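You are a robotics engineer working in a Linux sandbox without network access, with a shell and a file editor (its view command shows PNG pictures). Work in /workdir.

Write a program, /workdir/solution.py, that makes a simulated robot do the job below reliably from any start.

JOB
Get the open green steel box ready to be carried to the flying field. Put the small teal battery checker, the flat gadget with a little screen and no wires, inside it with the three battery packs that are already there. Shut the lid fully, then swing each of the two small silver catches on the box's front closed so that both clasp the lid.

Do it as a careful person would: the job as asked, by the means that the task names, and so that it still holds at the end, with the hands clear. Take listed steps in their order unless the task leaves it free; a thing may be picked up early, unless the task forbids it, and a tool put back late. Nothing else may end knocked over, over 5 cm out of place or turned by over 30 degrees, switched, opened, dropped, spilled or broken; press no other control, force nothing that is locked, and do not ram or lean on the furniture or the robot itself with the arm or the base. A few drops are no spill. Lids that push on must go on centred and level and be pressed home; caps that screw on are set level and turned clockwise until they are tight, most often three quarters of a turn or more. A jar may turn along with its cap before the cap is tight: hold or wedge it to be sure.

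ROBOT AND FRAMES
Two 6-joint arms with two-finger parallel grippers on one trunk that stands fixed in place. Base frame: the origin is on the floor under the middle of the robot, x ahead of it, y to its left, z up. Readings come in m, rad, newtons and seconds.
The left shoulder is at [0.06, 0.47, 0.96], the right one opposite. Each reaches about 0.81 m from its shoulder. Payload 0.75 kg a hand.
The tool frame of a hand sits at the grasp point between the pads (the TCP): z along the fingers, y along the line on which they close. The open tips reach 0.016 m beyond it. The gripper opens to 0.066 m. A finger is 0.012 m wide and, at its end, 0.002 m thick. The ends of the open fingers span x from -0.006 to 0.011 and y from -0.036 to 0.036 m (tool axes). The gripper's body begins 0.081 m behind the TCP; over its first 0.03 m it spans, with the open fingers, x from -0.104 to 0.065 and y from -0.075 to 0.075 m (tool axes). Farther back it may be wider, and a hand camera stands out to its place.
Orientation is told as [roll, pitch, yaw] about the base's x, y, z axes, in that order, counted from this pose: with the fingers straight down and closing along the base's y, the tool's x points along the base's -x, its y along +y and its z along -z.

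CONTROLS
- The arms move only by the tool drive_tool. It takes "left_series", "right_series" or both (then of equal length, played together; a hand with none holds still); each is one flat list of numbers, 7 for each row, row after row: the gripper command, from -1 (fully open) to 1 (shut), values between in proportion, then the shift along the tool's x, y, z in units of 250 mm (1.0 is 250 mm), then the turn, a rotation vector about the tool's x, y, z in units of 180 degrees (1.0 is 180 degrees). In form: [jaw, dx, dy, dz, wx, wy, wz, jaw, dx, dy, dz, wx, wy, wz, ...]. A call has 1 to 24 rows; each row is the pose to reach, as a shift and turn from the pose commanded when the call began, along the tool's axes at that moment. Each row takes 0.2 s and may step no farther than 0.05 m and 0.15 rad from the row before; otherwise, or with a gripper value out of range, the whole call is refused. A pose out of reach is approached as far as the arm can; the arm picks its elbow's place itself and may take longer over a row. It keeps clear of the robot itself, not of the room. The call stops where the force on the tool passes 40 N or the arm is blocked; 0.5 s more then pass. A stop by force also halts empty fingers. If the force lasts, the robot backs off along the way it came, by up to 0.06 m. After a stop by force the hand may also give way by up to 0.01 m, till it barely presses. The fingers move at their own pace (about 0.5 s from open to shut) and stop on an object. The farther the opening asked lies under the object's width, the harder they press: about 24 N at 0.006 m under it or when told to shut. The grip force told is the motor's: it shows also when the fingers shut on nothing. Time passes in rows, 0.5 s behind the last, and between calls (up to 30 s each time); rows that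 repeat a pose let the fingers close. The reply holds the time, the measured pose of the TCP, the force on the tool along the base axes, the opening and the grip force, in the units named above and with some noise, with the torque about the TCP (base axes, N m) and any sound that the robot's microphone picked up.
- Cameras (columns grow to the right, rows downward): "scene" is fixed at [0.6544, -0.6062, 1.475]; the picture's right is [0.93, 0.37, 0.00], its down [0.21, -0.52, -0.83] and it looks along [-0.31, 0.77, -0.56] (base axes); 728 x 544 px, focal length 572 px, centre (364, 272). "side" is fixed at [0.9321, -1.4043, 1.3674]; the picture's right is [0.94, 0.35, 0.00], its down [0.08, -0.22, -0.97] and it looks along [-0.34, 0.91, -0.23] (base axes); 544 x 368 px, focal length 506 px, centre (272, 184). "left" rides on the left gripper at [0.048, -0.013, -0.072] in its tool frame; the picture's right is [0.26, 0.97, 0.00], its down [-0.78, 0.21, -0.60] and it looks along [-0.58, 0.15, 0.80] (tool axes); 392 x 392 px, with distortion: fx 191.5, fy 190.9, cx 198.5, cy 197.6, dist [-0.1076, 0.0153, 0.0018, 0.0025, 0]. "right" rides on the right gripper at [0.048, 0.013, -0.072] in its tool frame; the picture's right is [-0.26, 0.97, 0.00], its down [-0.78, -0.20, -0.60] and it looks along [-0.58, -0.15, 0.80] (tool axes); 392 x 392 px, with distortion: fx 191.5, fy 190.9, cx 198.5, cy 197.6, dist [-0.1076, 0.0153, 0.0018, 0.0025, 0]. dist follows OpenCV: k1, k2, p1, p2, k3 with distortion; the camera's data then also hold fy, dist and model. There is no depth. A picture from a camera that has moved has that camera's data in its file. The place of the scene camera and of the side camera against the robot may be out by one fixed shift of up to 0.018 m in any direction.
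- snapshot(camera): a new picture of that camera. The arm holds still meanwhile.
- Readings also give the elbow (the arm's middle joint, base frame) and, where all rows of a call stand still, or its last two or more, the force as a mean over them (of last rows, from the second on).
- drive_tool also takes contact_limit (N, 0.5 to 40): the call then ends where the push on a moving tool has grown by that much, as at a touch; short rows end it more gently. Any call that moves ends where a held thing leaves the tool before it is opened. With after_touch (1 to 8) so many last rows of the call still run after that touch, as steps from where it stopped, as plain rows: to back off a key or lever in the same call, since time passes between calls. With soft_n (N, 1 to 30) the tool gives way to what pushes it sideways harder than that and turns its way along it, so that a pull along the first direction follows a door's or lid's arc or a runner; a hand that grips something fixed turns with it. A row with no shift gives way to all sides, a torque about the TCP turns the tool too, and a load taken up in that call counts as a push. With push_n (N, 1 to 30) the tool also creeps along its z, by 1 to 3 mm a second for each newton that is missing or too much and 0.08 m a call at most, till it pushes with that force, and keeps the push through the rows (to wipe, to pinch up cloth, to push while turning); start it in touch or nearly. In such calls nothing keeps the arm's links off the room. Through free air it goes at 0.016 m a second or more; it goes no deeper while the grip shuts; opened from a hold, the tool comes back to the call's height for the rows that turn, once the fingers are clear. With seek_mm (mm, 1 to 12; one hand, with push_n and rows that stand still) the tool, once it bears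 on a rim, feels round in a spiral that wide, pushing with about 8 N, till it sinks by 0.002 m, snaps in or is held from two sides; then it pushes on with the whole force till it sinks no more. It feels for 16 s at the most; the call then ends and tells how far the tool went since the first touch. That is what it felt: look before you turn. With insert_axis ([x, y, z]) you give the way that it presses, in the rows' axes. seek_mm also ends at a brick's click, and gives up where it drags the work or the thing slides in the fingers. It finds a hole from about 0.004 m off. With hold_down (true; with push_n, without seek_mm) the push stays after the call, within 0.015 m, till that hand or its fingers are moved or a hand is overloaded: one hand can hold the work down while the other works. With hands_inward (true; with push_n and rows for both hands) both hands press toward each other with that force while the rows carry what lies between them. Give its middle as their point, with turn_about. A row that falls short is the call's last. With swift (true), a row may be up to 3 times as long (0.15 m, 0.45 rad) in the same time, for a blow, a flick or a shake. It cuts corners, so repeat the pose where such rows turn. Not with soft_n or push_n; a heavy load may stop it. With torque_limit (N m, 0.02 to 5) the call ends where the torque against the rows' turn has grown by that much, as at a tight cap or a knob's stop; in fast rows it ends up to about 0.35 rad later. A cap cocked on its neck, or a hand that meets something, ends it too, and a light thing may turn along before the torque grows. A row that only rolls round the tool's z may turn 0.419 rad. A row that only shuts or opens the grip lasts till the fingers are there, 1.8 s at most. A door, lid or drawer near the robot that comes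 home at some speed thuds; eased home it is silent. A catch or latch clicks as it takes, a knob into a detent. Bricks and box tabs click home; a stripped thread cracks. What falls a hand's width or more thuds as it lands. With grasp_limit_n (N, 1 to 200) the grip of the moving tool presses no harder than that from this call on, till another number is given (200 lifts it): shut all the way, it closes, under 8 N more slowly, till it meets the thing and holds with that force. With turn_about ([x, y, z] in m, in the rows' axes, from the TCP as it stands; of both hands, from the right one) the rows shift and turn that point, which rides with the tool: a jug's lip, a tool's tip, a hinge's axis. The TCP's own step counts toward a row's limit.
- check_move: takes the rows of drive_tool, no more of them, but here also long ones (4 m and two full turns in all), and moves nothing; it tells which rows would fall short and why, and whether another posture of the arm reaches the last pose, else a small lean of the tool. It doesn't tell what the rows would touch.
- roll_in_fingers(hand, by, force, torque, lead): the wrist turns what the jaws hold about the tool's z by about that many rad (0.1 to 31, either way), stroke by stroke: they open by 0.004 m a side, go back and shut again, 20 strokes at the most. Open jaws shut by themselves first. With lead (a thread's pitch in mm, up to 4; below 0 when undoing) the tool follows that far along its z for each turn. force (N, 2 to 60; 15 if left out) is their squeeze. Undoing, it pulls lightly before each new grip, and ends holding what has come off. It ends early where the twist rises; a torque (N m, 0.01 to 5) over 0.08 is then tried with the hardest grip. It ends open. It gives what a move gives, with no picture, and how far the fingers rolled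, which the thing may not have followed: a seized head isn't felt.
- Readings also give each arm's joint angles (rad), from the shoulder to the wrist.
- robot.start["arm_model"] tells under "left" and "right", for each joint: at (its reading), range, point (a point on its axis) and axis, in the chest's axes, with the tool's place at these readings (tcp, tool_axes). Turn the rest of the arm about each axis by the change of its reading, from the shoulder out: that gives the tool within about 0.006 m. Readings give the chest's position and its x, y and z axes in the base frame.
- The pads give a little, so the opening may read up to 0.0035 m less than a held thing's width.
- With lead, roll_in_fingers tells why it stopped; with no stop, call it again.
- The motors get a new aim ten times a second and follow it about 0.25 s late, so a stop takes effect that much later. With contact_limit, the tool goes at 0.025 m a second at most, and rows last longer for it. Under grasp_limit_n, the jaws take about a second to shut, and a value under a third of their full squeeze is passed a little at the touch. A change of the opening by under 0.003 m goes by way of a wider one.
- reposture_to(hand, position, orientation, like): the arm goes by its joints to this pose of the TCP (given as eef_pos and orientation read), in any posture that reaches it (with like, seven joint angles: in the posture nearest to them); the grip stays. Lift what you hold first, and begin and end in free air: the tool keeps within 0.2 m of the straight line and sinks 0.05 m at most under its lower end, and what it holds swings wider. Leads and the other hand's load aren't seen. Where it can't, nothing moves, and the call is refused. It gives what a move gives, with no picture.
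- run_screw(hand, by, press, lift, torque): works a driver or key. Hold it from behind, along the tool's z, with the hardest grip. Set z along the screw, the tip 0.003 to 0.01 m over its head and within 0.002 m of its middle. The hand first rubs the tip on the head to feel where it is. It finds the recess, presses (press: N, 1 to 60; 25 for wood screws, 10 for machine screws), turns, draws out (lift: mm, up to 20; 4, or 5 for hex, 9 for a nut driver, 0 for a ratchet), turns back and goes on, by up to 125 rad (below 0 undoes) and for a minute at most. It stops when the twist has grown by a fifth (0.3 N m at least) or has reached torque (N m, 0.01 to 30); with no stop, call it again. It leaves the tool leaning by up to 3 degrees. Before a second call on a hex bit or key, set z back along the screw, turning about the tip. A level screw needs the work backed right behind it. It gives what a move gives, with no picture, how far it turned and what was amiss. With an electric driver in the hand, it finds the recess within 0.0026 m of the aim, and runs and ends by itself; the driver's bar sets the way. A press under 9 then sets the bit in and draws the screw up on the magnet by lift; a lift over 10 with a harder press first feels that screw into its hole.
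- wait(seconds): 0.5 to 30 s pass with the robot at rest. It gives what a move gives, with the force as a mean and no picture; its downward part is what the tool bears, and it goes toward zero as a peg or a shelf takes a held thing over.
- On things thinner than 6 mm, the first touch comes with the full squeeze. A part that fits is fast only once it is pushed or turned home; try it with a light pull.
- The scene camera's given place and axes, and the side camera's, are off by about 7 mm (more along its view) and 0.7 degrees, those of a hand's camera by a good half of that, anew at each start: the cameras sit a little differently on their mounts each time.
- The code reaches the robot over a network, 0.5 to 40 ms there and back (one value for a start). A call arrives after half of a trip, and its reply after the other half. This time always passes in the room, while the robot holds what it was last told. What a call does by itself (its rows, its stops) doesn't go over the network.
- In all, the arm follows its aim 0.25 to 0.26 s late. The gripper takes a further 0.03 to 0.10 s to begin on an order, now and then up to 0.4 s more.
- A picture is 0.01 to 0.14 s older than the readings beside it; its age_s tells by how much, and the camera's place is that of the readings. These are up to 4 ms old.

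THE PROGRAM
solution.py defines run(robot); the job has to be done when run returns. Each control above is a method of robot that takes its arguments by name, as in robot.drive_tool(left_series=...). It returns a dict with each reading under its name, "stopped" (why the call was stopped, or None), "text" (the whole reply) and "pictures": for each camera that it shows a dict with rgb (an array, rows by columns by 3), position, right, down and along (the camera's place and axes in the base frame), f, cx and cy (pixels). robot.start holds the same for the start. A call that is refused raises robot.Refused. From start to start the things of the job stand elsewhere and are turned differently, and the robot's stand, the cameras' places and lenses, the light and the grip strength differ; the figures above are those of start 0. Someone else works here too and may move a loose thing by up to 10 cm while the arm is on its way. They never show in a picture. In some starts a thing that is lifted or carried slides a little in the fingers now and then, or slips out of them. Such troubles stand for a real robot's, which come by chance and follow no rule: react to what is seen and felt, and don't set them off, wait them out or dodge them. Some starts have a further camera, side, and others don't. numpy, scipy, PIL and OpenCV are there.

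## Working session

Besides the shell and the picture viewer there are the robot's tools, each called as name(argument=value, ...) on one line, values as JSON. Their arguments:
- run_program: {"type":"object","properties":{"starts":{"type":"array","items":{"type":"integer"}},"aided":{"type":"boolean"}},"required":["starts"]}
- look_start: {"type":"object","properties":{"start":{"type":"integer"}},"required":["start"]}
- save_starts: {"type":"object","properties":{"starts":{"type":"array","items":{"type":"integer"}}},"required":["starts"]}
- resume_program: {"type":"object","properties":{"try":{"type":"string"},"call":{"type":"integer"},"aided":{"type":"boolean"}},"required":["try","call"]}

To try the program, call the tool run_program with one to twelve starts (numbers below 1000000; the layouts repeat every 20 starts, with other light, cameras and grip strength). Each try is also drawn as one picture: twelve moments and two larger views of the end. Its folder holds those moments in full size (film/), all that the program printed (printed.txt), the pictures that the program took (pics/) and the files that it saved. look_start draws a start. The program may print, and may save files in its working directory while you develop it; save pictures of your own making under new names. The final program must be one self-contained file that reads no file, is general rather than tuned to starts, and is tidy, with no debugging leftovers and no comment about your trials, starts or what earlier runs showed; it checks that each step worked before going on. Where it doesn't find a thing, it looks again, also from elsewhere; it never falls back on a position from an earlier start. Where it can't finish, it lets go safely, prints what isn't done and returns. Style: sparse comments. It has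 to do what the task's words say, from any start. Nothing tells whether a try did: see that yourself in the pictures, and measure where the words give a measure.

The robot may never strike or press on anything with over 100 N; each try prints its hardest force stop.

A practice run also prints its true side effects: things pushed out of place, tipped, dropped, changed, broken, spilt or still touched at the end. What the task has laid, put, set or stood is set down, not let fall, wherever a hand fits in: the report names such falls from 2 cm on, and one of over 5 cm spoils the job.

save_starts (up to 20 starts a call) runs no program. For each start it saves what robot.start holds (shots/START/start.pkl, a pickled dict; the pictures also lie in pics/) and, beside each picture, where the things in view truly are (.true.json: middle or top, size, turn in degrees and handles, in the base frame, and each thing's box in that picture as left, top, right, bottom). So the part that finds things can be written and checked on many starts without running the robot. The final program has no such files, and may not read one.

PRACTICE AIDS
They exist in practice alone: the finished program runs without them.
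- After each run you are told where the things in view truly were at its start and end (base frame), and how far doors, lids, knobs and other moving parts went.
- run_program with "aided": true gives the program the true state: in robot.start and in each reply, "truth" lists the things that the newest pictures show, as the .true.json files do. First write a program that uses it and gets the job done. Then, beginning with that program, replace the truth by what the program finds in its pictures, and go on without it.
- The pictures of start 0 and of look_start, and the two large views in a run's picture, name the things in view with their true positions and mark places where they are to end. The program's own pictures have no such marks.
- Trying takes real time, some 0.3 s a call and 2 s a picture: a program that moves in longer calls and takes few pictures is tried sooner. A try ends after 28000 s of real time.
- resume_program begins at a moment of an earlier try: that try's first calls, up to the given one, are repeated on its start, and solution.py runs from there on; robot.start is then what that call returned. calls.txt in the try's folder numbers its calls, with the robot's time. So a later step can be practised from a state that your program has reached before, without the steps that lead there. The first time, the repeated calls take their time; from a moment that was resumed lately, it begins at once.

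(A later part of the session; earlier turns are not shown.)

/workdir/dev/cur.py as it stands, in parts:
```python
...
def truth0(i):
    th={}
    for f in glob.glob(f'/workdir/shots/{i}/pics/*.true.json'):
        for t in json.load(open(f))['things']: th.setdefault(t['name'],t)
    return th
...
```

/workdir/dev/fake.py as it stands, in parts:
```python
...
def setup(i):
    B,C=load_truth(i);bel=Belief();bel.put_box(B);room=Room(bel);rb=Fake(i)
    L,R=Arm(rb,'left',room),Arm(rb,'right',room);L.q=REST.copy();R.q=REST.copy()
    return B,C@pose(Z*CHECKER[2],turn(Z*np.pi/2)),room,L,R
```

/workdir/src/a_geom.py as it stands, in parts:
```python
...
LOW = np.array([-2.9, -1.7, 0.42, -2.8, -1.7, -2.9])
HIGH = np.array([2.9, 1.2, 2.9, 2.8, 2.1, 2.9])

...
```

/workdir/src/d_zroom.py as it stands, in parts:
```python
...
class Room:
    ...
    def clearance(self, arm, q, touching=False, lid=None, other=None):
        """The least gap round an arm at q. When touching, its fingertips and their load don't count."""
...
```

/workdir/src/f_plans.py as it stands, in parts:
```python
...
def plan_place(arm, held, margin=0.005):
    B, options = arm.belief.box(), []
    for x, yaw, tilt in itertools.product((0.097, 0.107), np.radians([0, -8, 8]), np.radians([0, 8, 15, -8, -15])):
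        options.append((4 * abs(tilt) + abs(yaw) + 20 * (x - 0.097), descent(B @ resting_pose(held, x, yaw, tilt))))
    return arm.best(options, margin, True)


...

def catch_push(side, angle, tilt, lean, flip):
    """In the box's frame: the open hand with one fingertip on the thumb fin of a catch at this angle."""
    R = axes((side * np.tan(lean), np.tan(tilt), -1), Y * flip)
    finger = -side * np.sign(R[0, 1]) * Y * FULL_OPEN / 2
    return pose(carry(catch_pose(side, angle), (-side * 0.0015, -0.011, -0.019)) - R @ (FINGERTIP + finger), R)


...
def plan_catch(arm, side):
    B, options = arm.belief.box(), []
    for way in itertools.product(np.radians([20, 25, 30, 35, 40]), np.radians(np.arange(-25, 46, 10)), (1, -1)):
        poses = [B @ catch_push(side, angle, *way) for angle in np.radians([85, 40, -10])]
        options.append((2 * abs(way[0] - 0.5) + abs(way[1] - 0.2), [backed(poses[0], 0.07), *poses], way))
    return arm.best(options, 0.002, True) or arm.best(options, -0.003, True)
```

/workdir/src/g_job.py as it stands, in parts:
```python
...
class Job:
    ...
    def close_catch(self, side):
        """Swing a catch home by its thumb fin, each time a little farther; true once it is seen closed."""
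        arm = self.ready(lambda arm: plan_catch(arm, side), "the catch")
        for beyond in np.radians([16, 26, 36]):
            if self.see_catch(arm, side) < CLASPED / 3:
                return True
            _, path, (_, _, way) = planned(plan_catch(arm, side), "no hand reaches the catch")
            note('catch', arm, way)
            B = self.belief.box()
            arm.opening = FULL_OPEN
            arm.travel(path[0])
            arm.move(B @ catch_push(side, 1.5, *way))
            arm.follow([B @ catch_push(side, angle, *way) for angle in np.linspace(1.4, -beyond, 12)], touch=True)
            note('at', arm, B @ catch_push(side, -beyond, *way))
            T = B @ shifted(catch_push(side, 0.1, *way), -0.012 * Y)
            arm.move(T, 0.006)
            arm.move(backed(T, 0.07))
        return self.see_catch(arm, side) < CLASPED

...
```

run_program(starts=[20,34,37,38,39,27,36,21], aided=true)

```text
start 20: the program ran to its end; ended at 224 s after 89 calls; force stops 0; side effects: none; picture: runs/015_start20/film.png
truly, at the start (base frame, m): battery checker middle [0.631, -0.071, 0.761], turned 0.0 degrees; battery safety box middle [0.461, 0.102, 0.805], turned -52.0 degrees; safety box lid middle [0.553, 0.175, 0.952], turned to 105.0 degrees (shut 0.0, open 105.0); left box catch middle [0.325, 0.113, 0.823], turned to 60.0 degrees (shut 0.0, open 60.0); right box catch middle [0.441, -0.033, 0.823], turned to 60.0 degrees (shut 0.0, open 60.0); battery pack middle [0.402, 0.148, 0.77], turned -50.0 degrees; battery pack middle [0.431, 0.179, 0.765], turned -52.0 degrees; battery pack middle [0.459, 0.209, 0.765], turned -53.0 degrees
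truly, at the end (base frame, m): battery checker middle [0.52, 0.028, 0.764], turned 38.0 degrees; battery safety box middle [0.46, 0.103, 0.805], turned -52.0 degrees; safety box lid middle [0.457, 0.101, 0.862], turned to -0.0 degrees (shut 0.0, open 105.0); left box catch middle [0.323, 0.116, 0.827], turned to 0.0 degrees (shut 0.0, open 60.0); right box catch middle [0.439, -0.033, 0.827], turned to -0.0 degrees (shut 0.0, open 60.0); yellow propeller middle [0.344, 0.57, 0.784], turned -45.0 degrees; rear right motor middle [0.356, 0.565, 0.772], turned to -0.0 degrees (shut 0.0, open 360.0); front battery strap middle [0.435, 0.621, 0.796], turned to 0.0 degrees (shut -20.0, open 20.0); pink propeller middle [0.472, 0.516, 0.784], turned -45.0 degrees; drone's battery socket middle [0.318, 0.655, 0.791], turned 106.0 degrees; front right motor middle [0.484, 0.527, 0.772], turned to -0.0 degrees (shut 0.0, open 360.0); rear battery strap middle [0.409, 0.65, 0.786], turned to 0.0 degrees (shut -20.0, open 20.0); racing drone middle [0.424, 0.638, 0.782], turned 73.0 degrees; neon aerial holder middle [0.549, 0.433, 0.782], turned 70.0 degrees
truly, parts that move: safety box lid turns from 0 (shut) to 105 (open) degrees: 105 at the start, -0 to 105 on the way, -0 at the end; left box catch turns from 0 (shut) to 60 (open) degrees: 60 at the start, -0 to 60 on the way, 0 at the end; right box catch turns from 0 (shut) to 60 (open) degrees: 60 at the start, -0 to 60 on the way, -0 at the end; rear right motor turns from 0 (shut) to 360 (open) degrees: -0 at the start, -0 to -0 on the way, -0 at the end; front battery strap turns from -20 (shut) to 20 (open) degrees: 0 at the start, 0 to 0 on the way, 0 at the end; front right motor turns from 0 (shut) to 360 (open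) degrees: -0 at the start, -0 to -0 on the way, -0 at the end; rear battery strap turns from -20 (shut) to 20 (open) degrees: 0 at the start, 0 to 0 on the way, 0 at the end; pitch stick turns from -25 (shut) to 25 (open) degrees: 0 at the start, 0 to 0 on the way, 0 at the end
The checker is in the box; lid and catches are shut.

start 34: the program ran to its end; ended at 226 s after 90 calls; force stops 0; side effects: none; picture: runs/015_start34/film.png
truly, at the start (base frame, m): battery checker middle [0.66, -0.136, 0.761], turned 153.0 degrees; battery safety box middle [0.472, 0.078, 0.805], turned -51.0 degrees; safety box lid middle [0.563, 0.154, 0.952], turned to 105.0 degrees (shut 0.0, open 105.0); left box catch middle [0.336, 0.087, 0.823], turned to 60.0 degrees (shut 0.0, open 60.0); right box catch middle [0.454, -0.057, 0.823], turned to 60.0 degrees (shut 0.0, open 60.0); battery pack middle [0.412, 0.124, 0.77], turned -49.0 degrees; battery pack middle [0.44, 0.155, 0.765], turned -51.0 degrees; red battery wire middle [0.458, 0.062, 0.761]; black battery wire middle [0.466, 0.069, 0.761]; battery pack middle [0.468, 0.185, 0.765], turned -52.0 degrees; red battery wire middle [0.479, 0.099, 0.761]; black battery wire middle [0.487, 0.106, 0.761]
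truly, at the end (base frame, m): battery checker middle [0.54, 0.003, 0.764], turned -141.0 degrees; battery safety box middle [0.468, 0.082, 0.805], turned -52.0 degrees; safety box lid middle [0.466, 0.08, 0.862], turned to -0.0 degrees (shut 0.0, open 105.0); left box catch middle [0.332, 0.094, 0.827], turned to 0.0 degrees (shut 0.0, open 60.0); right box catch middle [0.449, -0.054, 0.827], turned to -0.0 degrees (shut 0.0, open 60.0); yellow propeller middle [0.38, 0.535, 0.784], turned -45.0 degrees; rear right motor middle [0.391, 0.53, 0.772], turned to -0.0 degrees (shut 0.0, open 360.0); drone's battery socket middle [0.353, 0.62, 0.791], turned 106.0 degrees; front battery strap middle [0.47, 0.585, 0.796], turned to 0.0 degrees (shut -20.0, open 20.0); rear battery strap middle [0.444, 0.615, 0.786], turned to 0.0 degrees (shut -20.0, open 20.0); pink propeller middle [0.508, 0.48, 0.784], turned -45.0 degrees; front right motor middle [0.519, 0.492, 0.772], turned to -0.0 degrees (shut 0.0, open 360.0); carton lid middle [0.261, 0.758, 0.844], turned to -0.0 degrees (shut 0.0, open 150.0); racing drone middle [0.459, 0.602, 0.782], turned 73.0 degrees; purple propeller middle [0.453, 0.694, 0.784], turned -45.0 degrees
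truly, parts that move: safety box lid turns from 0 (shut) to 105 (open) degrees: 105 at the start, -0 to 105 on the way, -0 at the end; left box catch turns from 0 (shut) to 60 (open) degrees: 60 at the start, -0 to 60 on the way, 0 at the end; right box catch turns from 0 (shut) to 60 (open) degrees: 60 at the start, -0 to 60 on the way, -0 at the end; rear right motor turns from 0 (shut) to 360 (open) degrees: -0 at the start, -0 to -0 on the way, -0 at the end; front battery strap turns from -20 (shut) to 20 (open) degrees: 0 at the start, 0 to 0 on the way, 0 at the end; rear battery strap turns from -20 (shut) to 20 (open) degrees: 0 at the start, 0 to 0 on the way, 0 at the end; carton lid turns from 0 (shut) to 150 (open) degrees: -0 at the start, -0 to -0 on the way, -0 at the end; rear left motor turns from 0 (shut) to 360 (open) degrees: -0 at the start, -0 to -0 on the way, -0 at the end
The checker is in the box; lid and catches are shut.

start 37: the program ran to its end; ended at 224 s after 90 calls; force stops 0; side effects: none; picture: runs/015_start37/film.png
truly, at the start (base frame, m): battery checker middle [0.626, -0.186, 0.761], turned 124.0 degrees; battery safety box middle [0.416, 0.098, 0.805], turned -42.0 degrees; safety box lid middle [0.495, 0.186, 0.952], turned to 105.0 degrees (shut 0.0, open 105.0); left box catch middle [0.281, 0.086, 0.823], turned to 60.0 degrees (shut 0.0, open 60.0); right box catch middle [0.419, -0.038, 0.823], turned to 60.0 degrees (shut 0.0, open 60.0); battery pack middle [0.351, 0.134, 0.77], turned -41.0 degrees; battery pack middle [0.374, 0.169, 0.765], turned -42.0 degrees; red battery wire middle [0.405, 0.08, 0.761]; battery pack middle [0.397, 0.203, 0.765], turned -43.0 degrees; black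 battery wire middle [0.412, 0.088, 0.761]; red battery wire middle [0.421, 0.12, 0.761]; black battery wire middle [0.428, 0.127, 0.761]; red battery wire middle [0.439, 0.157, 0.761]; black battery wire middle [0.446, 0.164, 0.761]; orange pack's plug middle [0.442, 0.055, 0.757], turned -131.0 degrees; purple pack's plug middle [0.457, 0.094, 0.757], turned -132.0 degrees
truly, at the end (base frame, m): battery checker middle [0.483, 0.034, 0.764], turned -134.0 degrees; battery safety box middle [0.414, 0.101, 0.805], turned -43.0 degrees; safety box lid middle [0.412, 0.099, 0.862], turned to -0.0 degrees (shut 0.0, open 105.0); left box catch middle [0.277, 0.092, 0.827], turned to 0.0 degrees (shut 0.0, open 60.0); right box catch middle [0.415, -0.037, 0.827], turned to 0.0 degrees (shut 0.0, open 60.0); yellow propeller middle [0.45, 0.535, 0.784], turned -45.0 degrees; rear right motor middle [0.462, 0.53, 0.772], turned to -0.0 degrees (shut 0.0, open 360.0); carton lid middle [0.332, 0.758, 0.844], turned to -0.0 degrees (shut 0.0, open 150.0); front battery strap middle [0.541, 0.585, 0.796], turned to 0.0 degrees (shut -20.0, open 20.0); rear battery strap middle [0.515, 0.615, 0.786], turned to 0.0 degrees (shut -20.0, open 20.0); pink propeller middle [0.579, 0.48, 0.784], turned -45.0 degrees; racing drone middle [0.53, 0.602, 0.782], turned 73.0 degrees
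truly, parts that move: safety box lid turns from 0 (shut) to 105 (open) degrees: 105 at the start, -0 to 105 on the way, -0 at the end; left box catch turns from 0 (shut) to 60 (open) degrees: 60 at the start, -0 to 60 on the way, 0 at the end; right box catch turns from 0 (shut) to 60 (open) degrees: 60 at the start, -0 to 60 on the way, 0 at the end; rear right motor turns from 0 (shut) to 360 (open) degrees: -0 at the start, -0 to -0 on the way, -0 at the end; carton lid turns from 0 (shut) to 150 (open) degrees: -0 at the start, -0 to -0 on the way, -0 at the end; front battery strap turns from -20 (shut) to 20 (open) degrees: 0 at the start, 0 to 0 on the way, 0 at the end; rear battery strap turns from -20 (shut) to 20 (open) degrees: 0 at the start, 0 to 0 on the way, 0 at the end; throttle stick turns from -25 (shut) to 25 (open) degrees: -25 at the start, -25 to -25 on the way, -25 at the end
The checker is in the box; lid and catches are shut.

start 38: the program ran to its end; ended at 186 s after 74 calls; force stops 0; side effects: none; picture: runs/015_start38/film.png
truly, at the start (base frame, m): battery checker middle [0.483, -0.316, 0.761], turned 133.0 degrees; battery safety box middle [0.433, 0.034, 0.805], turned -86.0 degrees; safety box lid middle [0.551, 0.043, 0.952], turned to 105.0 degrees (shut 0.0, open 105.0); left box catch middle [0.327, 0.119, 0.823], turned to 60.0 degrees (shut 0.0, open 60.0); right box catch middle [0.341, -0.067, 0.823], turned to 60.0 degrees (shut 0.0, open 60.0); battery pack middle [0.41, 0.105, 0.77], turned -84.0 degrees; red battery wire middle [0.413, 0.028, 0.761]; black battery wire middle [0.423, 0.029, 0.761]; battery pack middle [0.451, 0.115, 0.765], turned -86.0 degrees; red battery wire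 middle [0.451, 0.047, 0.761]; orange pack's plug middle [0.422, -0.015, 0.757], turned -175.0 degrees; black battery wire middle [0.461, 0.047, 0.761]; purple pack's plug middle [0.46, 0.003, 0.757], turned -176.0 degrees; battery pack middle [0.491, 0.124, 0.765], turned -87.0 degrees; red battery wire middle [0.49, 0.061, 0.761]
truly, at the end (base frame, m): battery checker middle [0.435, -0.075, 0.764], turned 5.0 degrees; battery safety box middle [0.433, 0.033, 0.805], turned -85.0 degrees; safety box lid middle [0.43, 0.033, 0.862], turned to -0.0 degrees (shut 0.0, open 105.0); left box catch middle [0.326, 0.119, 0.827], turned to 0.0 degrees (shut 0.0, open 60.0); right box catch middle [0.341, -0.069, 0.827], turned to 0.0 degrees (shut 0.0, open 60.0)
truly, parts that move: safety box lid turns from 0 (shut) to 105 (open) degrees: 105 at the start, -0 to 105 on the way, -0 at the end; left box catch turns from 0 (shut) to 60 (open) degrees: 60 at the start, -0 to 60 on the way, 0 at the end; right box catch turns from 0 (shut) to 60 (open) degrees: 60 at the start, -0 to 60 on the way, 0 at the end; pitch stick turns from -25 (shut) to 25 (open) degrees: 0 at the start, 0 to 0 on the way, 0 at the end; pitch stick gimbal turns from -22 (shut) to 22 (open) degrees: -0 at the start, -0 to -0 on the way, -0 at the end; radio power switch turns from -18 (shut) to 18 (open) degrees: -18 at the start, -18 to -18 on the way, -18 at the end; throttle stick turns from -25 (shut) to 25 (open) degrees: -25 at the start, -25 to -25 on the way, -25 at the end; throttle stick gimbal turns from -22 (shut) to 22 (open) degrees: -0 at the start, -0 to -0 on the way, -0 at the end
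The checker is in the box; lid and catches are shut.

start 39: the program ran to its end; ended at 225 s after 89 calls; force stops 0; side effects: none; picture: runs/015_start39/film.png
truly, at the start (base frame, m): battery checker middle [0.613, -0.187, 0.761], turned -87.0 degrees; battery safety box middle [0.411, 0.129, 0.805], turned -51.0 degrees; safety box lid middle [0.503, 0.203, 0.952], turned to 105.0 degrees (shut 0.0, open 105.0); left box catch middle [0.275, 0.14, 0.823], turned to 60.0 degrees (shut 0.0, open 60.0); right box catch middle [0.392, -0.005, 0.823], turned to 60.0 degrees (shut 0.0, open 60.0); battery pack middle [0.352, 0.176, 0.77], turned -50.0 degrees; battery pack middle [0.38, 0.206, 0.765], turned -51.0 degrees; battery pack middle [0.408, 0.236, 0.765], turned -52.0 degrees; red battery wire middle [0.397, 0.113, 0.761]; black battery wire middle [0.405, 0.12, 0.761]; red battery wire middle [0.418, 0.15, 0.761]; black battery wire middle [0.427, 0.156, 0.761]; red battery wire middle [0.443, 0.184, 0.761]; black battery wire middle [0.451, 0.19, 0.761]; purple pack's plug middle [0.45, 0.119, 0.757], turned -141.0 degrees; orange pack's plug middle [0.429, 0.083, 0.757], turned -140.0 degrees
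truly, at the end (base frame, m): battery checker middle [0.466, 0.059, 0.768], turned 38.0 degrees; battery safety box middle [0.409, 0.131, 0.805], turned -52.0 degrees; safety box lid middle [0.407, 0.129, 0.862], turned to -0.0 degrees (shut 0.0, open 105.0); left box catch middle [0.272, 0.144, 0.827], turned to 0.0 degrees (shut 0.0, open 60.0); right box catch middle [0.389, -0.005, 0.827], turned to -0.0 degrees (shut 0.0, open 60.0); yellow propeller middle [0.344, 0.57, 0.784], turned -45.0 degrees; rear right motor middle [0.356, 0.565, 0.772], turned to -0.0 degrees (shut 0.0, open 360.0); front battery strap middle [0.435, 0.621, 0.796], turned to 0.0 degrees (shut -20.0, open 20.0); pink propeller middle [0.472, 0.516, 0.784], turned -45.0 degrees; drone's battery socket middle [0.318, 0.655, 0.791], turned 106.0 degrees; front right motor middle [0.484, 0.527, 0.772], turned to -0.0 degrees (shut 0.0, open 360.0); rear battery strap middle [0.409, 0.65, 0.786], turned to 0.0 degrees (shut -20.0, open 20.0); racing drone middle [0.424, 0.638, 0.782], turned 73.0 degrees; neon aerial holder middle [0.549, 0.433, 0.782], turned 70.0 degrees
truly, parts that move: safety box lid turns from 0 (shut) to 105 (open) degrees: 105 at the start, -0 to 105 on the way, -0 at the end; left box catch turns from 0 (shut) to 60 (open) degrees: 60 at the start, -0 to 60 on the way, 0 at the end; right box catch turns from 0 (shut) to 60 (open) degrees: 60 at the start, -0 to 60 on the way, -0 at the end; rear right motor turns from 0 (shut) to 360 (open) degrees: -0 at the start, -0 to -0 on the way, -0 at the end; front battery strap turns from -20 (shut) to 20 (open) degrees: 0 at the start, 0 to 0 on the way, 0 at the end; front right motor turns from 0 (shut) to 360 (open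) degrees: -0 at the start, -0 to -0 on the way, -0 at the end; rear battery strap turns from -20 (shut) to 20 (open) degrees: 0 at the start, 0 to 0 on the way, 0 at the end; pitch stick turns from -25 (shut) to 25 (open) degrees: 0 at the start, 0 to 0 on the way, 0 at the end
The checker is in the box; lid and catches are shut.

start 27: the program ran to its end; ended at 246 s after 103 calls; force stops 0; side effects: none; picture: runs/015_start27/film.png
truly, at the start (base frame, m): battery checker middle [0.723, -0.213, 0.761], turned 176.0 degrees; battery safety box middle [0.502, 0.113, 0.805], turned -45.0 degrees; safety box lid middle [0.585, 0.197, 0.952], turned to 105.0 degrees (shut 0.0, open 105.0); left box catch middle [0.366, 0.109, 0.823], turned to 60.0 degrees (shut 0.0, open 60.0); right box catch middle [0.498, -0.023, 0.823], turned to 60.0 degrees (shut 0.0, open 60.0); battery pack middle [0.438, 0.153, 0.77], turned -44.0 degrees; battery pack middle [0.463, 0.186, 0.765], turned -45.0 degrees
truly, at the end (base frame, m): battery checker middle [0.569, 0.044, 0.764], turned -134.0 degrees; battery safety box middle [0.501, 0.114, 0.805], turned -45.0 degrees; safety box lid middle [0.499, 0.112, 0.862], turned to -0.0 degrees (shut 0.0, open 105.0); left box catch middle [0.364, 0.111, 0.827], turned to 0.0 degrees (shut 0.0, open 60.0); right box catch middle [0.497, -0.023, 0.827], turned to 0.0 degrees (shut 0.0, open 60.0); yellow propeller middle [0.415, 0.57, 0.784], turned -45.0 degrees; rear right motor middle [0.427, 0.565, 0.772], turned to -0.0 degrees (shut 0.0, open 360.0); drone's battery socket middle [0.389, 0.655, 0.791], turned 106.0 degrees; front battery strap middle [0.505, 0.621, 0.796], turned to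 0.0 degrees (shut -20.0, open 20.0); rear battery strap middle [0.48, 0.65, 0.786], turned to 0.0 degrees (shut -20.0, open 20.0); pink propeller middle [0.543, 0.516, 0.784], turned -45.0 degrees; front right motor middle [0.554, 0.527, 0.772], turned to -0.0 degrees (shut 0.0, open 360.0); carton lid middle [0.296, 0.793, 0.844], turned to -0.0 degrees (shut 0.0, open 150.0); racing drone middle [0.494, 0.638, 0.782], turned 73.0 degrees
truly, parts that move: safety box lid turns from 0 (shut) to 105 (open) degrees: 105 at the start, -0 to 105 on the way, -0 at the end; left box catch turns from 0 (shut) to 60 (open) degrees: 60 at the start, -0 to 60 on the way, 0 at the end; right box catch turns from 0 (shut) to 60 (open) degrees: 60 at the start, -0 to 60 on the way, 0 at the end; rear right motor turns from 0 (shut) to 360 (open) degrees: -0 at the start, -0 to -0 on the way, -0 at the end; front battery strap turns from -20 (shut) to 20 (open) degrees: 0 at the start, 0 to 0 on the way, 0 at the end; rear battery strap turns from -20 (shut) to 20 (open) degrees: 0 at the start, 0 to 0 on the way, 0 at the end; front right motor turns from 0 (shut) to 360 (open) degrees: -0 at the start, -0 to -0 on the way, -0 at the end; carton lid turns from 0 (shut) to 150 (open) degrees: -0 at the start, -0 to -0 on the way, -0 at the end
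The checker is in the box; lid and catches are shut.

start 36: the program ran to its end; ended at 222 s after 94 calls; force stops 0; side effects: none; picture: runs/015_start36/film.png
truly, at the start (base frame, m): battery checker middle [0.605, -0.074, 0.761], turned -161.0 degrees; battery safety box middle [0.467, 0.078, 0.805], turned -45.0 degrees; safety box lid middle [0.55, 0.161, 0.952], turned to 105.0 degrees (shut 0.0, open 105.0); left box catch middle [0.331, 0.073, 0.823], turned to 60.0 degrees (shut 0.0, open 60.0); right box catch middle [0.462, -0.058, 0.823], turned to 60.0 degrees (shut 0.0, open 60.0); battery pack middle [0.403, 0.117, 0.77], turned -44.0 degrees; battery pack middle [0.428, 0.151, 0.765], turned -45.0 degrees; red battery wire middle [0.455, 0.06, 0.761]; battery pack middle [0.453, 0.184, 0.765], turned -46.0 degrees; black battery wire middle [0.462, 0.068, 0.761]; red battery wire middle [0.472, 0.099, 0.761]; black battery wire middle [0.479, 0.106, 0.761]
truly, at the end (base frame, m): battery checker middle [0.534, 0.004, 0.764], turned -136.0 degrees; battery safety box middle [0.466, 0.079, 0.805], turned -45.0 degrees; safety box lid middle [0.464, 0.077, 0.862], turned to -0.0 degrees (shut 0.0, open 105.0); left box catch middle [0.328, 0.076, 0.827], turned to 0.0 degrees (shut 0.0, open 60.0); right box catch middle [0.461, -0.058, 0.827], turned to 0.0 degrees (shut 0.0, open 60.0); yellow propeller middle [0.38, 0.535, 0.784], turned -45.0 degrees; rear right motor middle [0.391, 0.53, 0.772], turned to -0.0 degrees (shut 0.0, open 360.0); drone's battery socket middle [0.353, 0.62, 0.791], turned 106.0 degrees; front battery strap middle [0.47, 0.585, 0.796], turned to 0.0 degrees (shut -20.0, open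 20.0); rear battery strap middle [0.444, 0.615, 0.786], turned to 0.0 degrees (shut -20.0, open 20.0); pink propeller middle [0.508, 0.48, 0.784], turned -45.0 degrees; front right motor middle [0.519, 0.492, 0.772], turned to -0.0 degrees (shut 0.0, open 360.0); carton lid middle [0.261, 0.758, 0.844], turned to -0.0 degrees (shut 0.0, open 150.0); racing drone middle [0.459, 0.602, 0.782], turned 73.0 degrees; purple propeller middle [0.453, 0.694, 0.784], turned -45.0 degrees
truly, parts that move: safety box lid turns from 0 (shut) to 105 (open) degrees: 105 at the start, -0 to 105 on the way, -0 at the end; left box catch turns from 0 (shut) to 60 (open) degrees: 60 at the start, -0 to 60 on the way, 0 at the end; right box catch turns from 0 (shut) to 60 (open) degrees: 60 at the start, -0 to 60 on the way, 0 at the end; rear right motor turns from 0 (shut) to 360 (open) degrees: -0 at the start, -0 to -0 on the way, -0 at the end; front battery strap turns from -20 (shut) to 20 (open) degrees: 0 at the start, 0 to 0 on the way, 0 at the end; rear battery strap turns from -20 (shut) to 20 (open) degrees: 0 at the start, 0 to 0 on the way, 0 at the end; front right motor turns from 0 (shut) to 360 (open) degrees: -0 at the start, -0 to -0 on the way, -0 at the end; carton lid turns from 0 (shut) to 150 (open) degrees: -0 at the start, -0 to -0 on the way, -0 at the end
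Trouble: the checker is not where it was.
The checker is in the box; lid and catches are shut.

start 21: the program ran to its end; ended at 160 s after 71 calls; force stops 0; side effects: none; picture: runs/015_start21/film.png
truly, at the start (base frame, m): battery checker middle [0.429, -0.525, 0.761], turned -176.0 degrees; battery safety box middle [0.338, -0.291, 0.805], turned -83.0 degrees; safety box lid middle [0.455, -0.276, 0.952], turned to 105.0 degrees (shut 0.0, open 105.0); left box catch middle [0.228, -0.211, 0.823], turned to 60.0 degrees (shut 0.0, open 60.0); right box catch middle [0.251, -0.396, 0.823], turned to 60.0 degrees (shut 0.0, open 60.0)
truly, at the end (base frame, m): battery checker middle [0.362, -0.389, 0.764], turned 8.0 degrees; battery safety box middle [0.347, -0.29, 0.805], turned -81.0 degrees; safety box lid middle [0.344, -0.291, 0.862], turned to -0.0 degrees (shut 0.0, open 105.0); left box catch middle [0.234, -0.212, 0.827], turned to 0.0 degrees (shut 0.0, open 60.0); right box catch middle [0.263, -0.399, 0.827], turned to 0.0 degrees (shut 0.0, open 60.0); purple pack's plug middle [0.376, -0.319, 0.757], turned -171.0 degrees; black battery wire middle [0.337, -0.295, 0.761]; green pack's plug middle [0.413, -0.302, 0.757], turned -172.0 degrees; red battery wire middle [0.364, -0.276, 0.761]; pitch stick gimbal middle [0.589, -0.434, 0.786], turned to -0.0 degrees (shut -22.0, open 22.0); battery pack middle [0.56, -0.515, 0.764], turned -4.0 degrees; black battery wire middle [0.412, -0.258, 0.761]
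truly, parts that move: safety box lid turns from 0 (shut) to 105 (open) degrees: 105 at the start, -0 to 105 on the way, -0 at the end; left box catch turns from 0 (shut) to 60 (open) degrees: 60 at the start, -0 to 60 on the way, 0 at the end; right box catch turns from 0 (shut) to 60 (open) degrees: 60 at the start, -0 to 60 on the way, 0 at the end; pitch stick turns from -25 (shut) to 25 (open) degrees: 0 at the start, 0 to 0 on the way, 0 at the end; pitch stick gimbal turns from -22 (shut) to 22 (open) degrees: -0 at the start, -0 to -0 on the way, -0 at the end; radio power switch turns from -18 (shut) to 18 (open) degrees: -18 at the start, -18 to -18 on the way, -18 at the end; throttle stick gimbal turns from -22 (shut) to 22 (open) degrees: -0 at the start, -0 to -0 on the way, -0 at the end
Trouble: the checker has left the fingers.
The checker is in the box; lid and catches are shut.
```

```bash
cd /workdir && python3 -m dev.st 015; python3 -m dev.tr 015_start21 13 20 | grep "t [0-9]" | cut -c1-190;  python3 -m dev.tr 015_start21 60 70 "battery safety box" | grep "t [0-9]" | cut -c1-150; grep "catch" runs/015_start21/notes.txt | sed 's/np.float64//g'; python3 -m dev.tr 015_start39 44 52 | grep "t [0-9]" | cut -c1-150; grep -n "held\| at " runs/015_start39/notes.txt | tail -7 | cut -c1-170; python3 -m dev.ov 015_start39 lying 52 53 54
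```

```text
015_start20 F 32 tilt 2 sur 5.7 ang ['57.0', '0.0', '57.0', '-2.0'] []
015_start21 F 27 tilt 12 sur 7.6 ang ['None', '59.9', '-1.0', '59.9', '-1.0'] ['[15] stopped in row 6 (right hand): the held thing left the tool; the ', '[15] trouble the checker has left the fingers']
015_start27 F 32 tilt 54 sur 2.2 ang ['57.0', '1.0', '57.0', '-1.0'] ['[18] nudge -0.5846833873205547 [[-0.4  0.9  0.3 -0.0]']
015_start34 F 37 tilt 2 sur 4.8 ang ['57.0', '-1.0', '59.9', '-2.0'] []
015_start36 F 31 tilt 3 sur 2.9 ang ['57.0', '-2.0', '57.0', '-1.0'] ['[20] trouble the checker is not where it was']
015_start37 F 33 tilt 59 sur 3.9 ang ['57.0', '-3.0', '57.0', '-1.0'] []
015_start38 F 35 tilt 6 sur 1.5 ang ['57.0', '-2.0', '57.0', '-2.0'] []
015_start39 F 35 tilt 56 sur 3.6 ang ['57.0', '-3.0', '57.0', '-1.0'] []
13 25.5 right 3 [0.4315, -0.5477, 0.769] 0.066 [-0.5, -1.5, 5.9] [([0.429, -0.525, 0.761], -176.0, 0, None)] 
14 27.0 right 4 [0.4321, -0.5472, 0.7683] 0.043 [0.6, -0.3, 5.5] [([0.43, -0.525, 0.761], -176.0, 0, None)] 
15 29.6 right 6 [0.4342, -0.5461, 0.8181] 0.0 [0.3, -0.2, -0.5] [([0.432, -0.529, 0.761], -180.0, 0, None)] stopped in row 6 (right hand): the held thing left the tool; the commanded pose is
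16 31.3 right 4 [0.4343, -0.5461, 0.8181] 0.066 [-0.6, -1.1, -1.0] [([0.432, -0.529, 0.761], -180.0, 0, None)] 
17 34.3 right 12 [0.3823, -0.5518, 0.8869] 0.066 [13.5, -3.0, -1.9] [([0.432, -0.529, 0.761], -180.0, 0, None)] 
19 38.4 right 12 [0.4369, -0.5585, 0.8336] 0.066 [-14.6, 5.1, 1.6] [([0.432, -0.529, 0.761], -180.0, 0, None)] 
61 135.6 right 21 [0.3331, -0.4687, 1.145] 0.066 [-0.9, 0.5, -9.6] [([0.337, -0.289, 0.805], -83.0, 0, None)] 
62 140.3 right 19 [0.1603, -0.3194, 0.9146] 0.066 [-0.1, 2.7, 6.4] [([0.337, -0.289, 0.805], -83.0, 0, None)] 
64 143.9 right 12 [0.2018, -0.3576, 0.9042] 0.066 [2.0, 11.5, -2.7] [([0.337, -0.289, 0.805], -83.0, 0, None)] 
65 145.8 right 7 [0.2299, -0.39, 0.8544] 0.066 [-7.3, 3.8, 8.8] [([0.343, -0.289, 0.805], -82.0, 0, None)] 
66 149.2 right 14 [0.2378, -0.4123, 0.8321] 0.066 [3.7, 15.8, -6.1] [([0.347, -0.29, 0.805], -81.0, 0, None)] 
67 150.8 right 5 [0.2248, -0.4114, 0.8325] 0.066 [7.6, 7.9, -9.8] [([0.347, -0.29, 0.805], -81.0, 0, None)] 
68 152.7 right 7 [0.1924, -0.3742, 0.8859] 0.066 [1.5, -2.3, -11.9] [([0.347, -0.29, 0.805], -81.0, 0, None)] 
69 155.7 right 12 [0.1587, -0.3166, 0.9151] 0.066 [1.9, -11.1, -1.5] [([0.347, -0.29, 0.805], -81.0, 0, None)] 
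[53] catch right ((0.5235987755982988), (0.08726646259971647), -1)
[63] catch right ((0.4363323129985824), (0.6108652381980153), -1)
45 105.4 left 9 [0.4547, 0.0679, 0.9187] 0.043 [16.1, -15.7, -1.9] [([0.47, 0.054, 0.906], 39.0, 12, None)] 
47 106.7 left 3 [0.4554, 0.0719, 0.9222] 0.043 [14.9, -13.6, -2.7] [([0.471, 0.058, 0.911], 39.0, 8, None)] 
48 109.2 left 10 [0.4538, 0.0691, 0.8158] 0.043 [2.6, -0.6, 5.9] [([0.47, 0.056, 0.805], 39.0, 7, None)] 
49 111.3 left 8 [0.4515, 0.0703, 0.7807] 0.043 [-10.1, 8.9, 5.2] [([0.468, 0.058, 0.77], 39.0, 8, None)] 
50 113.3 left 4 [0.4515, 0.0704, 0.7806] 0.066 [2.4, -2.9, 0.3] [([0.468, 0.058, 0.768], 39.0, 6, None)] 
51 116.2 left 12 [0.453, 0.0711, 0.9232] 0.066 [1.2, -0.1, -10.3] [([0.468, 0.058, 0.768], 39.0, 6, None)] 
52 120.2 left 17 [0.45, 0.0448, 0.898] 0.066 [-8.5, 12.2, 0.9] [([0.468, 0.058, 0.768], 39.0, 6, None)] 
27:[38] held 0.99 70 [497.5 -67.9 916.9] yaw 105 change [29.9 99.0 -6.3 -0.3  0.2  2.8] ([0.497, -0.07, 0.923], 15.0, 3)
28:[39] at left [11.3 11.1 -7.7  3.9 -2.7  2.5] [-21.4, 21.9, -3.1]
30:[44] held 0.98 85 [493.6 -71.2 912.5] yaw -75 change [ 13.1 -16.2   6.6   1.3   0.1  -1.3] ([0.493, -0.072, 0.919], 15.0, 3)
31:[46] held 1.00 87 [471.8  54.3 897.6] yaw -51 change [-16.0  63.0 -10.6   1.9   0.5  -2.7] ([0.47, 0.054, 0.906], 39.0, 12)
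34:[49] at left [ 7.2  3.6  3.1  2.3 -1.8  1.3] [-10.1, 8.9, 5.2]
48:[72] at left [ 7.1 -0.5 -8.1 -1.4 -3.7  0.8] [8.6, -18.7, -8.0]
56:[83] at right [  8.5   0.1 -10.8   0.4  -8.3  -0.2] [7.8, 18.9, -7.7]
```

View /workdir/v/s.png

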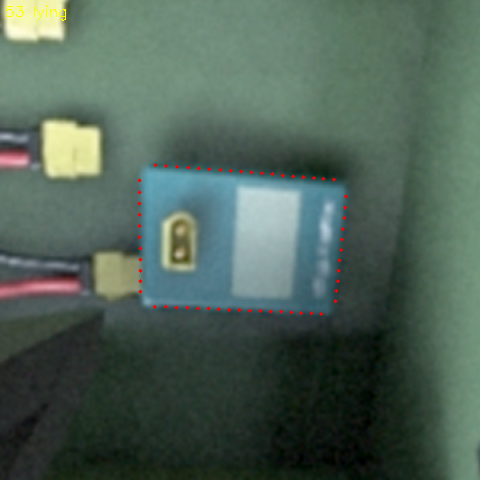

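```bash
cd /workdir && python3 - <<'E'
from dev.ed import *
sub('f_plans.py','(0.097, 0.107), np.radians([0, -8, 8])','(0.105, 0.1, 0.095), np.radians([0, -8, 8])')
sub('f_plans.py','20 * (x - 0.097)','50 * (0.105 - x)')
sub('f_plans.py','def catch_push(side, angle, tilt, lean, flip):','def catch_push(side, angle, tilt, lean, flip, out):')
sub('f_plans.py','(-side * 0.0015, -0.011, -0.019)','(-side * 0.0015, -out, -0.019)')
sub('f_plans.py','np.radians(np.arange(-25, 46, 10)), (1, -1)):','np.radians(np.arange(-25, 46, 10)), (1, -1), (0.011, 0.014)):')
sub('f_plans.py','abs(way[1] - 0.2), [','abs(way[1] - 0.2) + 100 * way[3], [')
sub('a_geom.py','HIGH = np.array([2.9, 1.2, 2.9,','HIGH = np.array([2.9, 1.2, 2.95,')
sub('g_job.py','np.radians([16, 26, 36])','np.radians([14, 24, 34])')
E
cat > dev/p6.py <<'E'
from dev.fake import *
t=truth0(1);print({k:(v['size'],v['centre']) for k,v in t.items() if 'catch' in k})
for i in (1,11,6,8):
    B,C,room,L,R=setup(i);room.lid=0
    for s in(-1,1):
        for a in (L,R):
            p=plan_catch(a,s)
            if p: print(i,s,a.hand,'%.2f'%p[0],np.degrees(p[2][2][:2]),p[2][2][2:],[round(room.clearance(a,q,True)*1000) for q in p[1]],'q2 %.2f'%max(q[2] for q in p[1]))
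for i in range(20):
    B,C,room,L,R=setup(i);print(i,[(len(c),round(min(c.values(),default=9),1)) for c in map(place_costs,(L,R))],end='; ')
E
python3 -m dev.p6 | sed 's/np.float64//g'
```

```text
Traceback (most recent call last):
  File "/workdir/dev/p6.py", line 2, in <module>
    t=truth0(1);print({k:(v['size'],v['centre']) for k,v in t.items() if 'catch' in k})
                          ~^^^^^^^^
KeyError: 'size'
```

```bash
cd /workdir && sed -i "s/print({k:(v\['size'\],v\['centre'\]) for k,v in t.items() if 'catch' in k})/print(t['left box catch'])/" dev/p6.py && python3 -m dev.p6 | sed 's/np.float64//g' | cut -c1-700
```

```text
{'name': 'left box catch', 'centre': [0.228, -0.211, 0.823], 'handles': [[0.22, -0.23, 0.815]], 'moves': 'turns', 'axis': [-0.99, -0.13, 0.0], 'pivot': [0.23, -0.214, 0.826], 'now': 60.0, 'shut_open': [0.0, 60.0], 'box': [247, 205, 255, 233]}
1 -1 right 2.00 [30.0000  5.0000] (-1, 0.011) [79, 12, 8, 5] q2 2.47
1 1 right 2.51 [25.0000 35.0000] (-1, 0.011) [45, -1, 0, -1] q2 2.72
11 -1 left 1.54 [30.0000  5.0000] (1, 0.011) [79, 12, 13, 14] q2 1.38
11 -1 right 1.53 [30.0000  5.0000] (1, 0.011) [79, 12, 13, 14] q2 1.72
11 1 left 3.38 [30.0000 45.0000] (-1, 0.011) [31, -1, -2, 0] q2 1.23
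11 1 right 1.56 [30.0000  5.0000] (1, 0.011) [79, 12, 13, 12] q2 2.52
6 -1 left 1.57 [30.0000 -5.0000] (1, 0.011) [86, 19, 16, 15] q2 1.29
6 -1 right 1.61 [30.0000 -5.0000] (1, 0.011) [86, 19, 16, 15] q2 1.56
6 1 right 1.78 [ 30.0000 -15.0000] (1, 0.011) [79, 18, 15, 15] q2 1.65
8 -1 left 1.54 [30.0000  5.0000] (1, 0.011) [79, 12, 13, 15] q2 2.13
8 -1 right 2.34 [35.0000 35.0000] (1, 0.011) [55, 8, 9, 9] q2 1.38
8 1 left 1.54 [30.0000  5.0000] (1, 0.011) [79, 12, 13, 15] q2 1.26
8 1 right 1.52 [30.0000  5.0000] (1, 0.011) [79, 12, 13, 15] q2 1.74
0 [(16, (0.3)), (0, 9)]; 1 [(0, 9), (16, (0.3))]; 2 [(13, (0.3)), (0, 9)]; 3 [(15, (0.3)), (0, 9)]; 4 [(16, (0.3)), (0, 9)]; 5 [(16, (0.3)), (0, 9)]; 6 [(6, (1.0)), (0, 9)]; 7 [(14, (0.4)), (0, 9)]; 8 [(15, (0.5)), (6, (0.4))]; 9 [(16, (0.3)), (0, 9)]; 10 [(12, (1.0)), (7, (0.4))]; 11 [(0, 9), (16, (0.3))]; 12 [(16, (0.4)), (6, (0.5))]; 13 [(16, (0.3)), (0, 9)]; 14 [(14, (0.4)), (0, 9)]; 15 [(16, (0.3)), (4, (0.5))]; 16 [(10, (0.5)), (0, 9)]; 17 [(15, (0.3)), (0, 9)]; 18 [(14, (0.5)), (6, (0.5))]; 19 [(16, (0.3)), (0, 9)]; 
```

```bash
cd /workdir && sed -i 's/(0.011, 0.014)):/(0.012, 0.0155)):/; s/100 \* way\[3\]/80 * way[3]/' src/f_plans.py && python3 -m dev.p6 | sed 's/np.float64//g' | sed -n 2,8p | cut -c1-200; cat src/g_job.py | sed -n 95,175p
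```

```text
1 -1 right 1.86 [30.0000  5.0000] (-1, 0.012) [80, 12, 9, 5] q2 2.47
1 1 right 3.64 [ 20.0000 -15.0000] (-1, 0.0155) [5, 9, 2, 2] q2 2.92
11 -1 left 1.36 [30.0000  5.0000] (1, 0.012) [79, 13, 13, 13] q2 1.38
11 -1 right 1.34 [30.0000  5.0000] (1, 0.012) [79, 13, 13, 13] q2 1.72
11 1 left 3.23 [30.0000 45.0000] (-1, 0.012) [31, -1, -2, 1] q2 1.23
11 1 right 1.44 [30.0000  5.0000] (1, 0.012) [79, 13, 13, 11] q2 2.52
6 -1 left 1.43 [30.0000 -5.0000] (1, 0.012) [86, 20, 17, 16] q2 1.29
        view = arm.face(carry(B, target), B[:3, :3] @ way, reach)
        return view if view and self.see_box(arm, view) else None

    def survey(self, arm):
        """Learn an arm's errors from three views of the box."""
        arm.other.park()
        self.busy = arm
        if arm in self.surveyed:
            return
        side = np.sign(-carry(inverse(self.belief.box()), arm.shoulder)[0])
        views = [self.look_at_box(arm, way) for way in ((0.3 * side, 0.5, -1), (0, 1, -1), (0.7 * side, 0.7, -1))]
        if not any(views):
            self.find_box()
            raise Trouble(f"the {arm.hand} hand does not see the box")
        self.views += [view for view in views if view]
        self.surveyed.append(arm)

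    # The checker

    def hints(self):
        """Places where the pictures not yet searched seem to show the checker, likeliest first."""
        views, self.views, guesses, places = self.views, [], [], []
        for view in views:
            for match, C in spot_checkers(view, self.belief.box()[2, 3]):
                if match > 0.3 and min(np.linalg.norm(C[:3, 3] - arm.shoulder) for arm in self.arms) < 0.95:
                    guesses.append([*C[:3, 3], match**4 * unit(view.pose[:3, 3] - C[:3, 3])[2]**2])
        guesses = np.array(guesses)
        while len(guesses):
            near = cdist(guesses[:, :3], guesses[:, :3]) < 0.07
            group = near[(near @ guesses[:, 3]).argmax()]
            places.append(np.average(guesses[group, :3], axis=0, weights=guesses[group, 3]))
            guesses = guesses[~group]
        return places

    def likely_places(self):
        """Where to look for the checker: where it was, where pictures hint at it, then all round the box."""
        if self.checker is not None:
            self.views = []
            yield self.checker
        yield from map(pose, self.hints()[:2])
        self.park()
        self.views += self.fixed_views()
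        yield from map(pose, self.hints()[:3])
        for x, y in ((0.3, 0), (0.05, 0), (0.45, -0.1), (0.3, 0.15), (0.1, -0.2), (-0.25, -0.1)):
            yield self.belief.box() @ pose((x, y, CHECKER[2]))
            yield from map(pose, self.hints()[:1])

    def lying_checker(self, view, near, within):
        """The checker's pose where a hand's picture shows it lying near a pose, or None."""
        guesses = [C for match, C in spot_checkers(view, near[2, 3] - CHECKER[2])
                   if match > 0.5 and np.linalg.norm(C[:3, 3] - near[:3, 3]) < within]
        prior, best = spreads(0.03, 0.03, 0.3, 0.02, 0.02, 0.004), None
        for C, span in [(C, 0) for C in guesses] + [(near, 0.06)]:
            fit = Fit(view, checker_shape(), inverse(view.pose) @ C, prior, span, (6, 4, 3, 3, 2.5, 2.5))
            note('lying', view, fit)
            if fit.share > 0.68 and fit.count > (best.count if best else 24):
                best = fit
        if best:
            C = view.pose @ best.M
            yaw = heading(near[:3, 0]) + wrap(2 * (heading(C[:3, 0]) - heading(near[:3, 0]))) / 2
            return flat_pose(*C[:3, 3], yaw)

    def in_box(self, C):
        return (np.abs(carry(inverse(self.belief.box()), C[:3, 3]))[:2] < BOX[:2]).all()

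    def find_checker(self):
        for near in self.likely_places():
            place = near[:3, 3]
            arm = min(self.arms, key=lambda arm: np.linalg.norm(place - arm.shoulder) + 0.05 * (arm is not self.busy))
            self.survey(arm)
            slant = 0.15 if self.in_box(near) else 0.5
            view = arm.face(place, slant * unit((place - arm.shoulder) * [1, 1, 0]) - Z, 0.22)
            if view:
                self.views.append(view)
                found = self.lying_checker(view, near, 0.25)
                if found is not None:
                    self.checker, self.checker_view = found, view
                    return arm
        self.checker = None
        raise Trouble("the checker is nowhere to be seen")
```

```bash
cd /workdir; ls; wc -l src/*.py; cat build.sh; cat dev/hook.py
```

```text
build.sh
camvar.py
dev
pics
runs
shots
solution.py
src
start0
summ.py
v
  156 src/a_geom.py
  211 src/b_vision.py
   98 src/c_things.py
   58 src/c_zhand.py
   54 src/d_est.py
   44 src/d_zroom.py
  248 src/e_arm.py
  179 src/f_plans.py
  422 src/g_job.py
 1470 total
#!/bin/bash
# build.sh [extra files]: sources, then extras
cat src/*.py "$@" > solution.py; python3 -c "import ast;ast.parse(open('solution.py').read())"


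import pickle as _pk
np.set_printoptions(precision=1,suppress=True,linewidth=200,floatmode='fixed')
_S=[None];_N=[]
class _Spy:
    def __init__(s,robot): s.r=robot;s.start=robot.start;s.Refused=robot.Refused;s.log=[];s.last=robot.start
    def __getattr__(s,n):
        f=getattr(s.r,n)
        def g(**k):
            r=f(**k);s.log.append((n,k,r));s.last={**s.last,**r}
            extra=[l for l in r['text'].split('\n') if not l.startswith(('clock','left_','right_','chest','taken','left joints','right joints'))]
            if extra or r['stopped']: _say(r['stopped'],extra)
            return r
        return g
def _say(*a):
    open('notes.txt','a').write('[%d] '%len(_S[0].log)+' '.join(map(str,a))+'\n')
def _truth(spy,name):
    for r in [l[2] for l in spy.log[::-1]]+[spy.start]:
        for t in r.get('truth',[]):
            if t['name']==name: return t
def note(k,*a):
    n=len(_S[0].log)
    if k=='box': _say('box',a[0].hand,'%.2f'%a[1].share,a[1].count);_N.append((n,k,a[1].M,a[0].room.lid,a[0].q.copy(),a[0].belief.x.copy()))
    elif k=='miss': _say('   miss',a[0]*1000,'surprise %.1f'%a[1])
    elif k in('lying','held'):
        v,f=a[:2];C=v.pose@f.M;t=_truth(_S[0],'battery checker');_N.append((n,k,f.M,v.pose,v.hidden>.5,*a[2:]))
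        _say(k,'%.2f'%f.share,f.count,C[:3,3]*1000,'yaw %.0f'%np.degrees(heading(C[:3,0])),*(['change',twist(inverse(a[2])@f.M)*1000] if k=='held' else []),t and (t['centre'],t['yaw'],t['tilt']))
    elif k=='at': _say('at',a[0].hand,twist(inverse(a[1])@a[0].tool())*1000,a[0].reply[a[0].hand+'_ft_force'])
    elif k=='gripped': _say(k,a[0].hand,a[0].width,a[0].reply[a[0].hand+'_gripper_force'])
    elif k in('pick','handover'): _say(k,a[0] and ('%.1f'%a[0][0],[np.degrees(twist(pose(R=np.diag([-1.,1,-1]))@x)[:3]) if np.shape(x)==(4,4) else np.round(x,2) for x in a[0][2][2:] if not isinstance(x,list)]))
    else: _say(k,*[getattr(x,'hand',x) for x in a])
_run=run
def run(robot):
    spy=_S[0]=_Spy(robot);open('notes.txt','w')
    try: _run(spy)
    finally: _pk.dump((spy.start,spy.log),open('log.pkl','wb'));_pk.dump(_N,open('notes.pkl','wb'))
```

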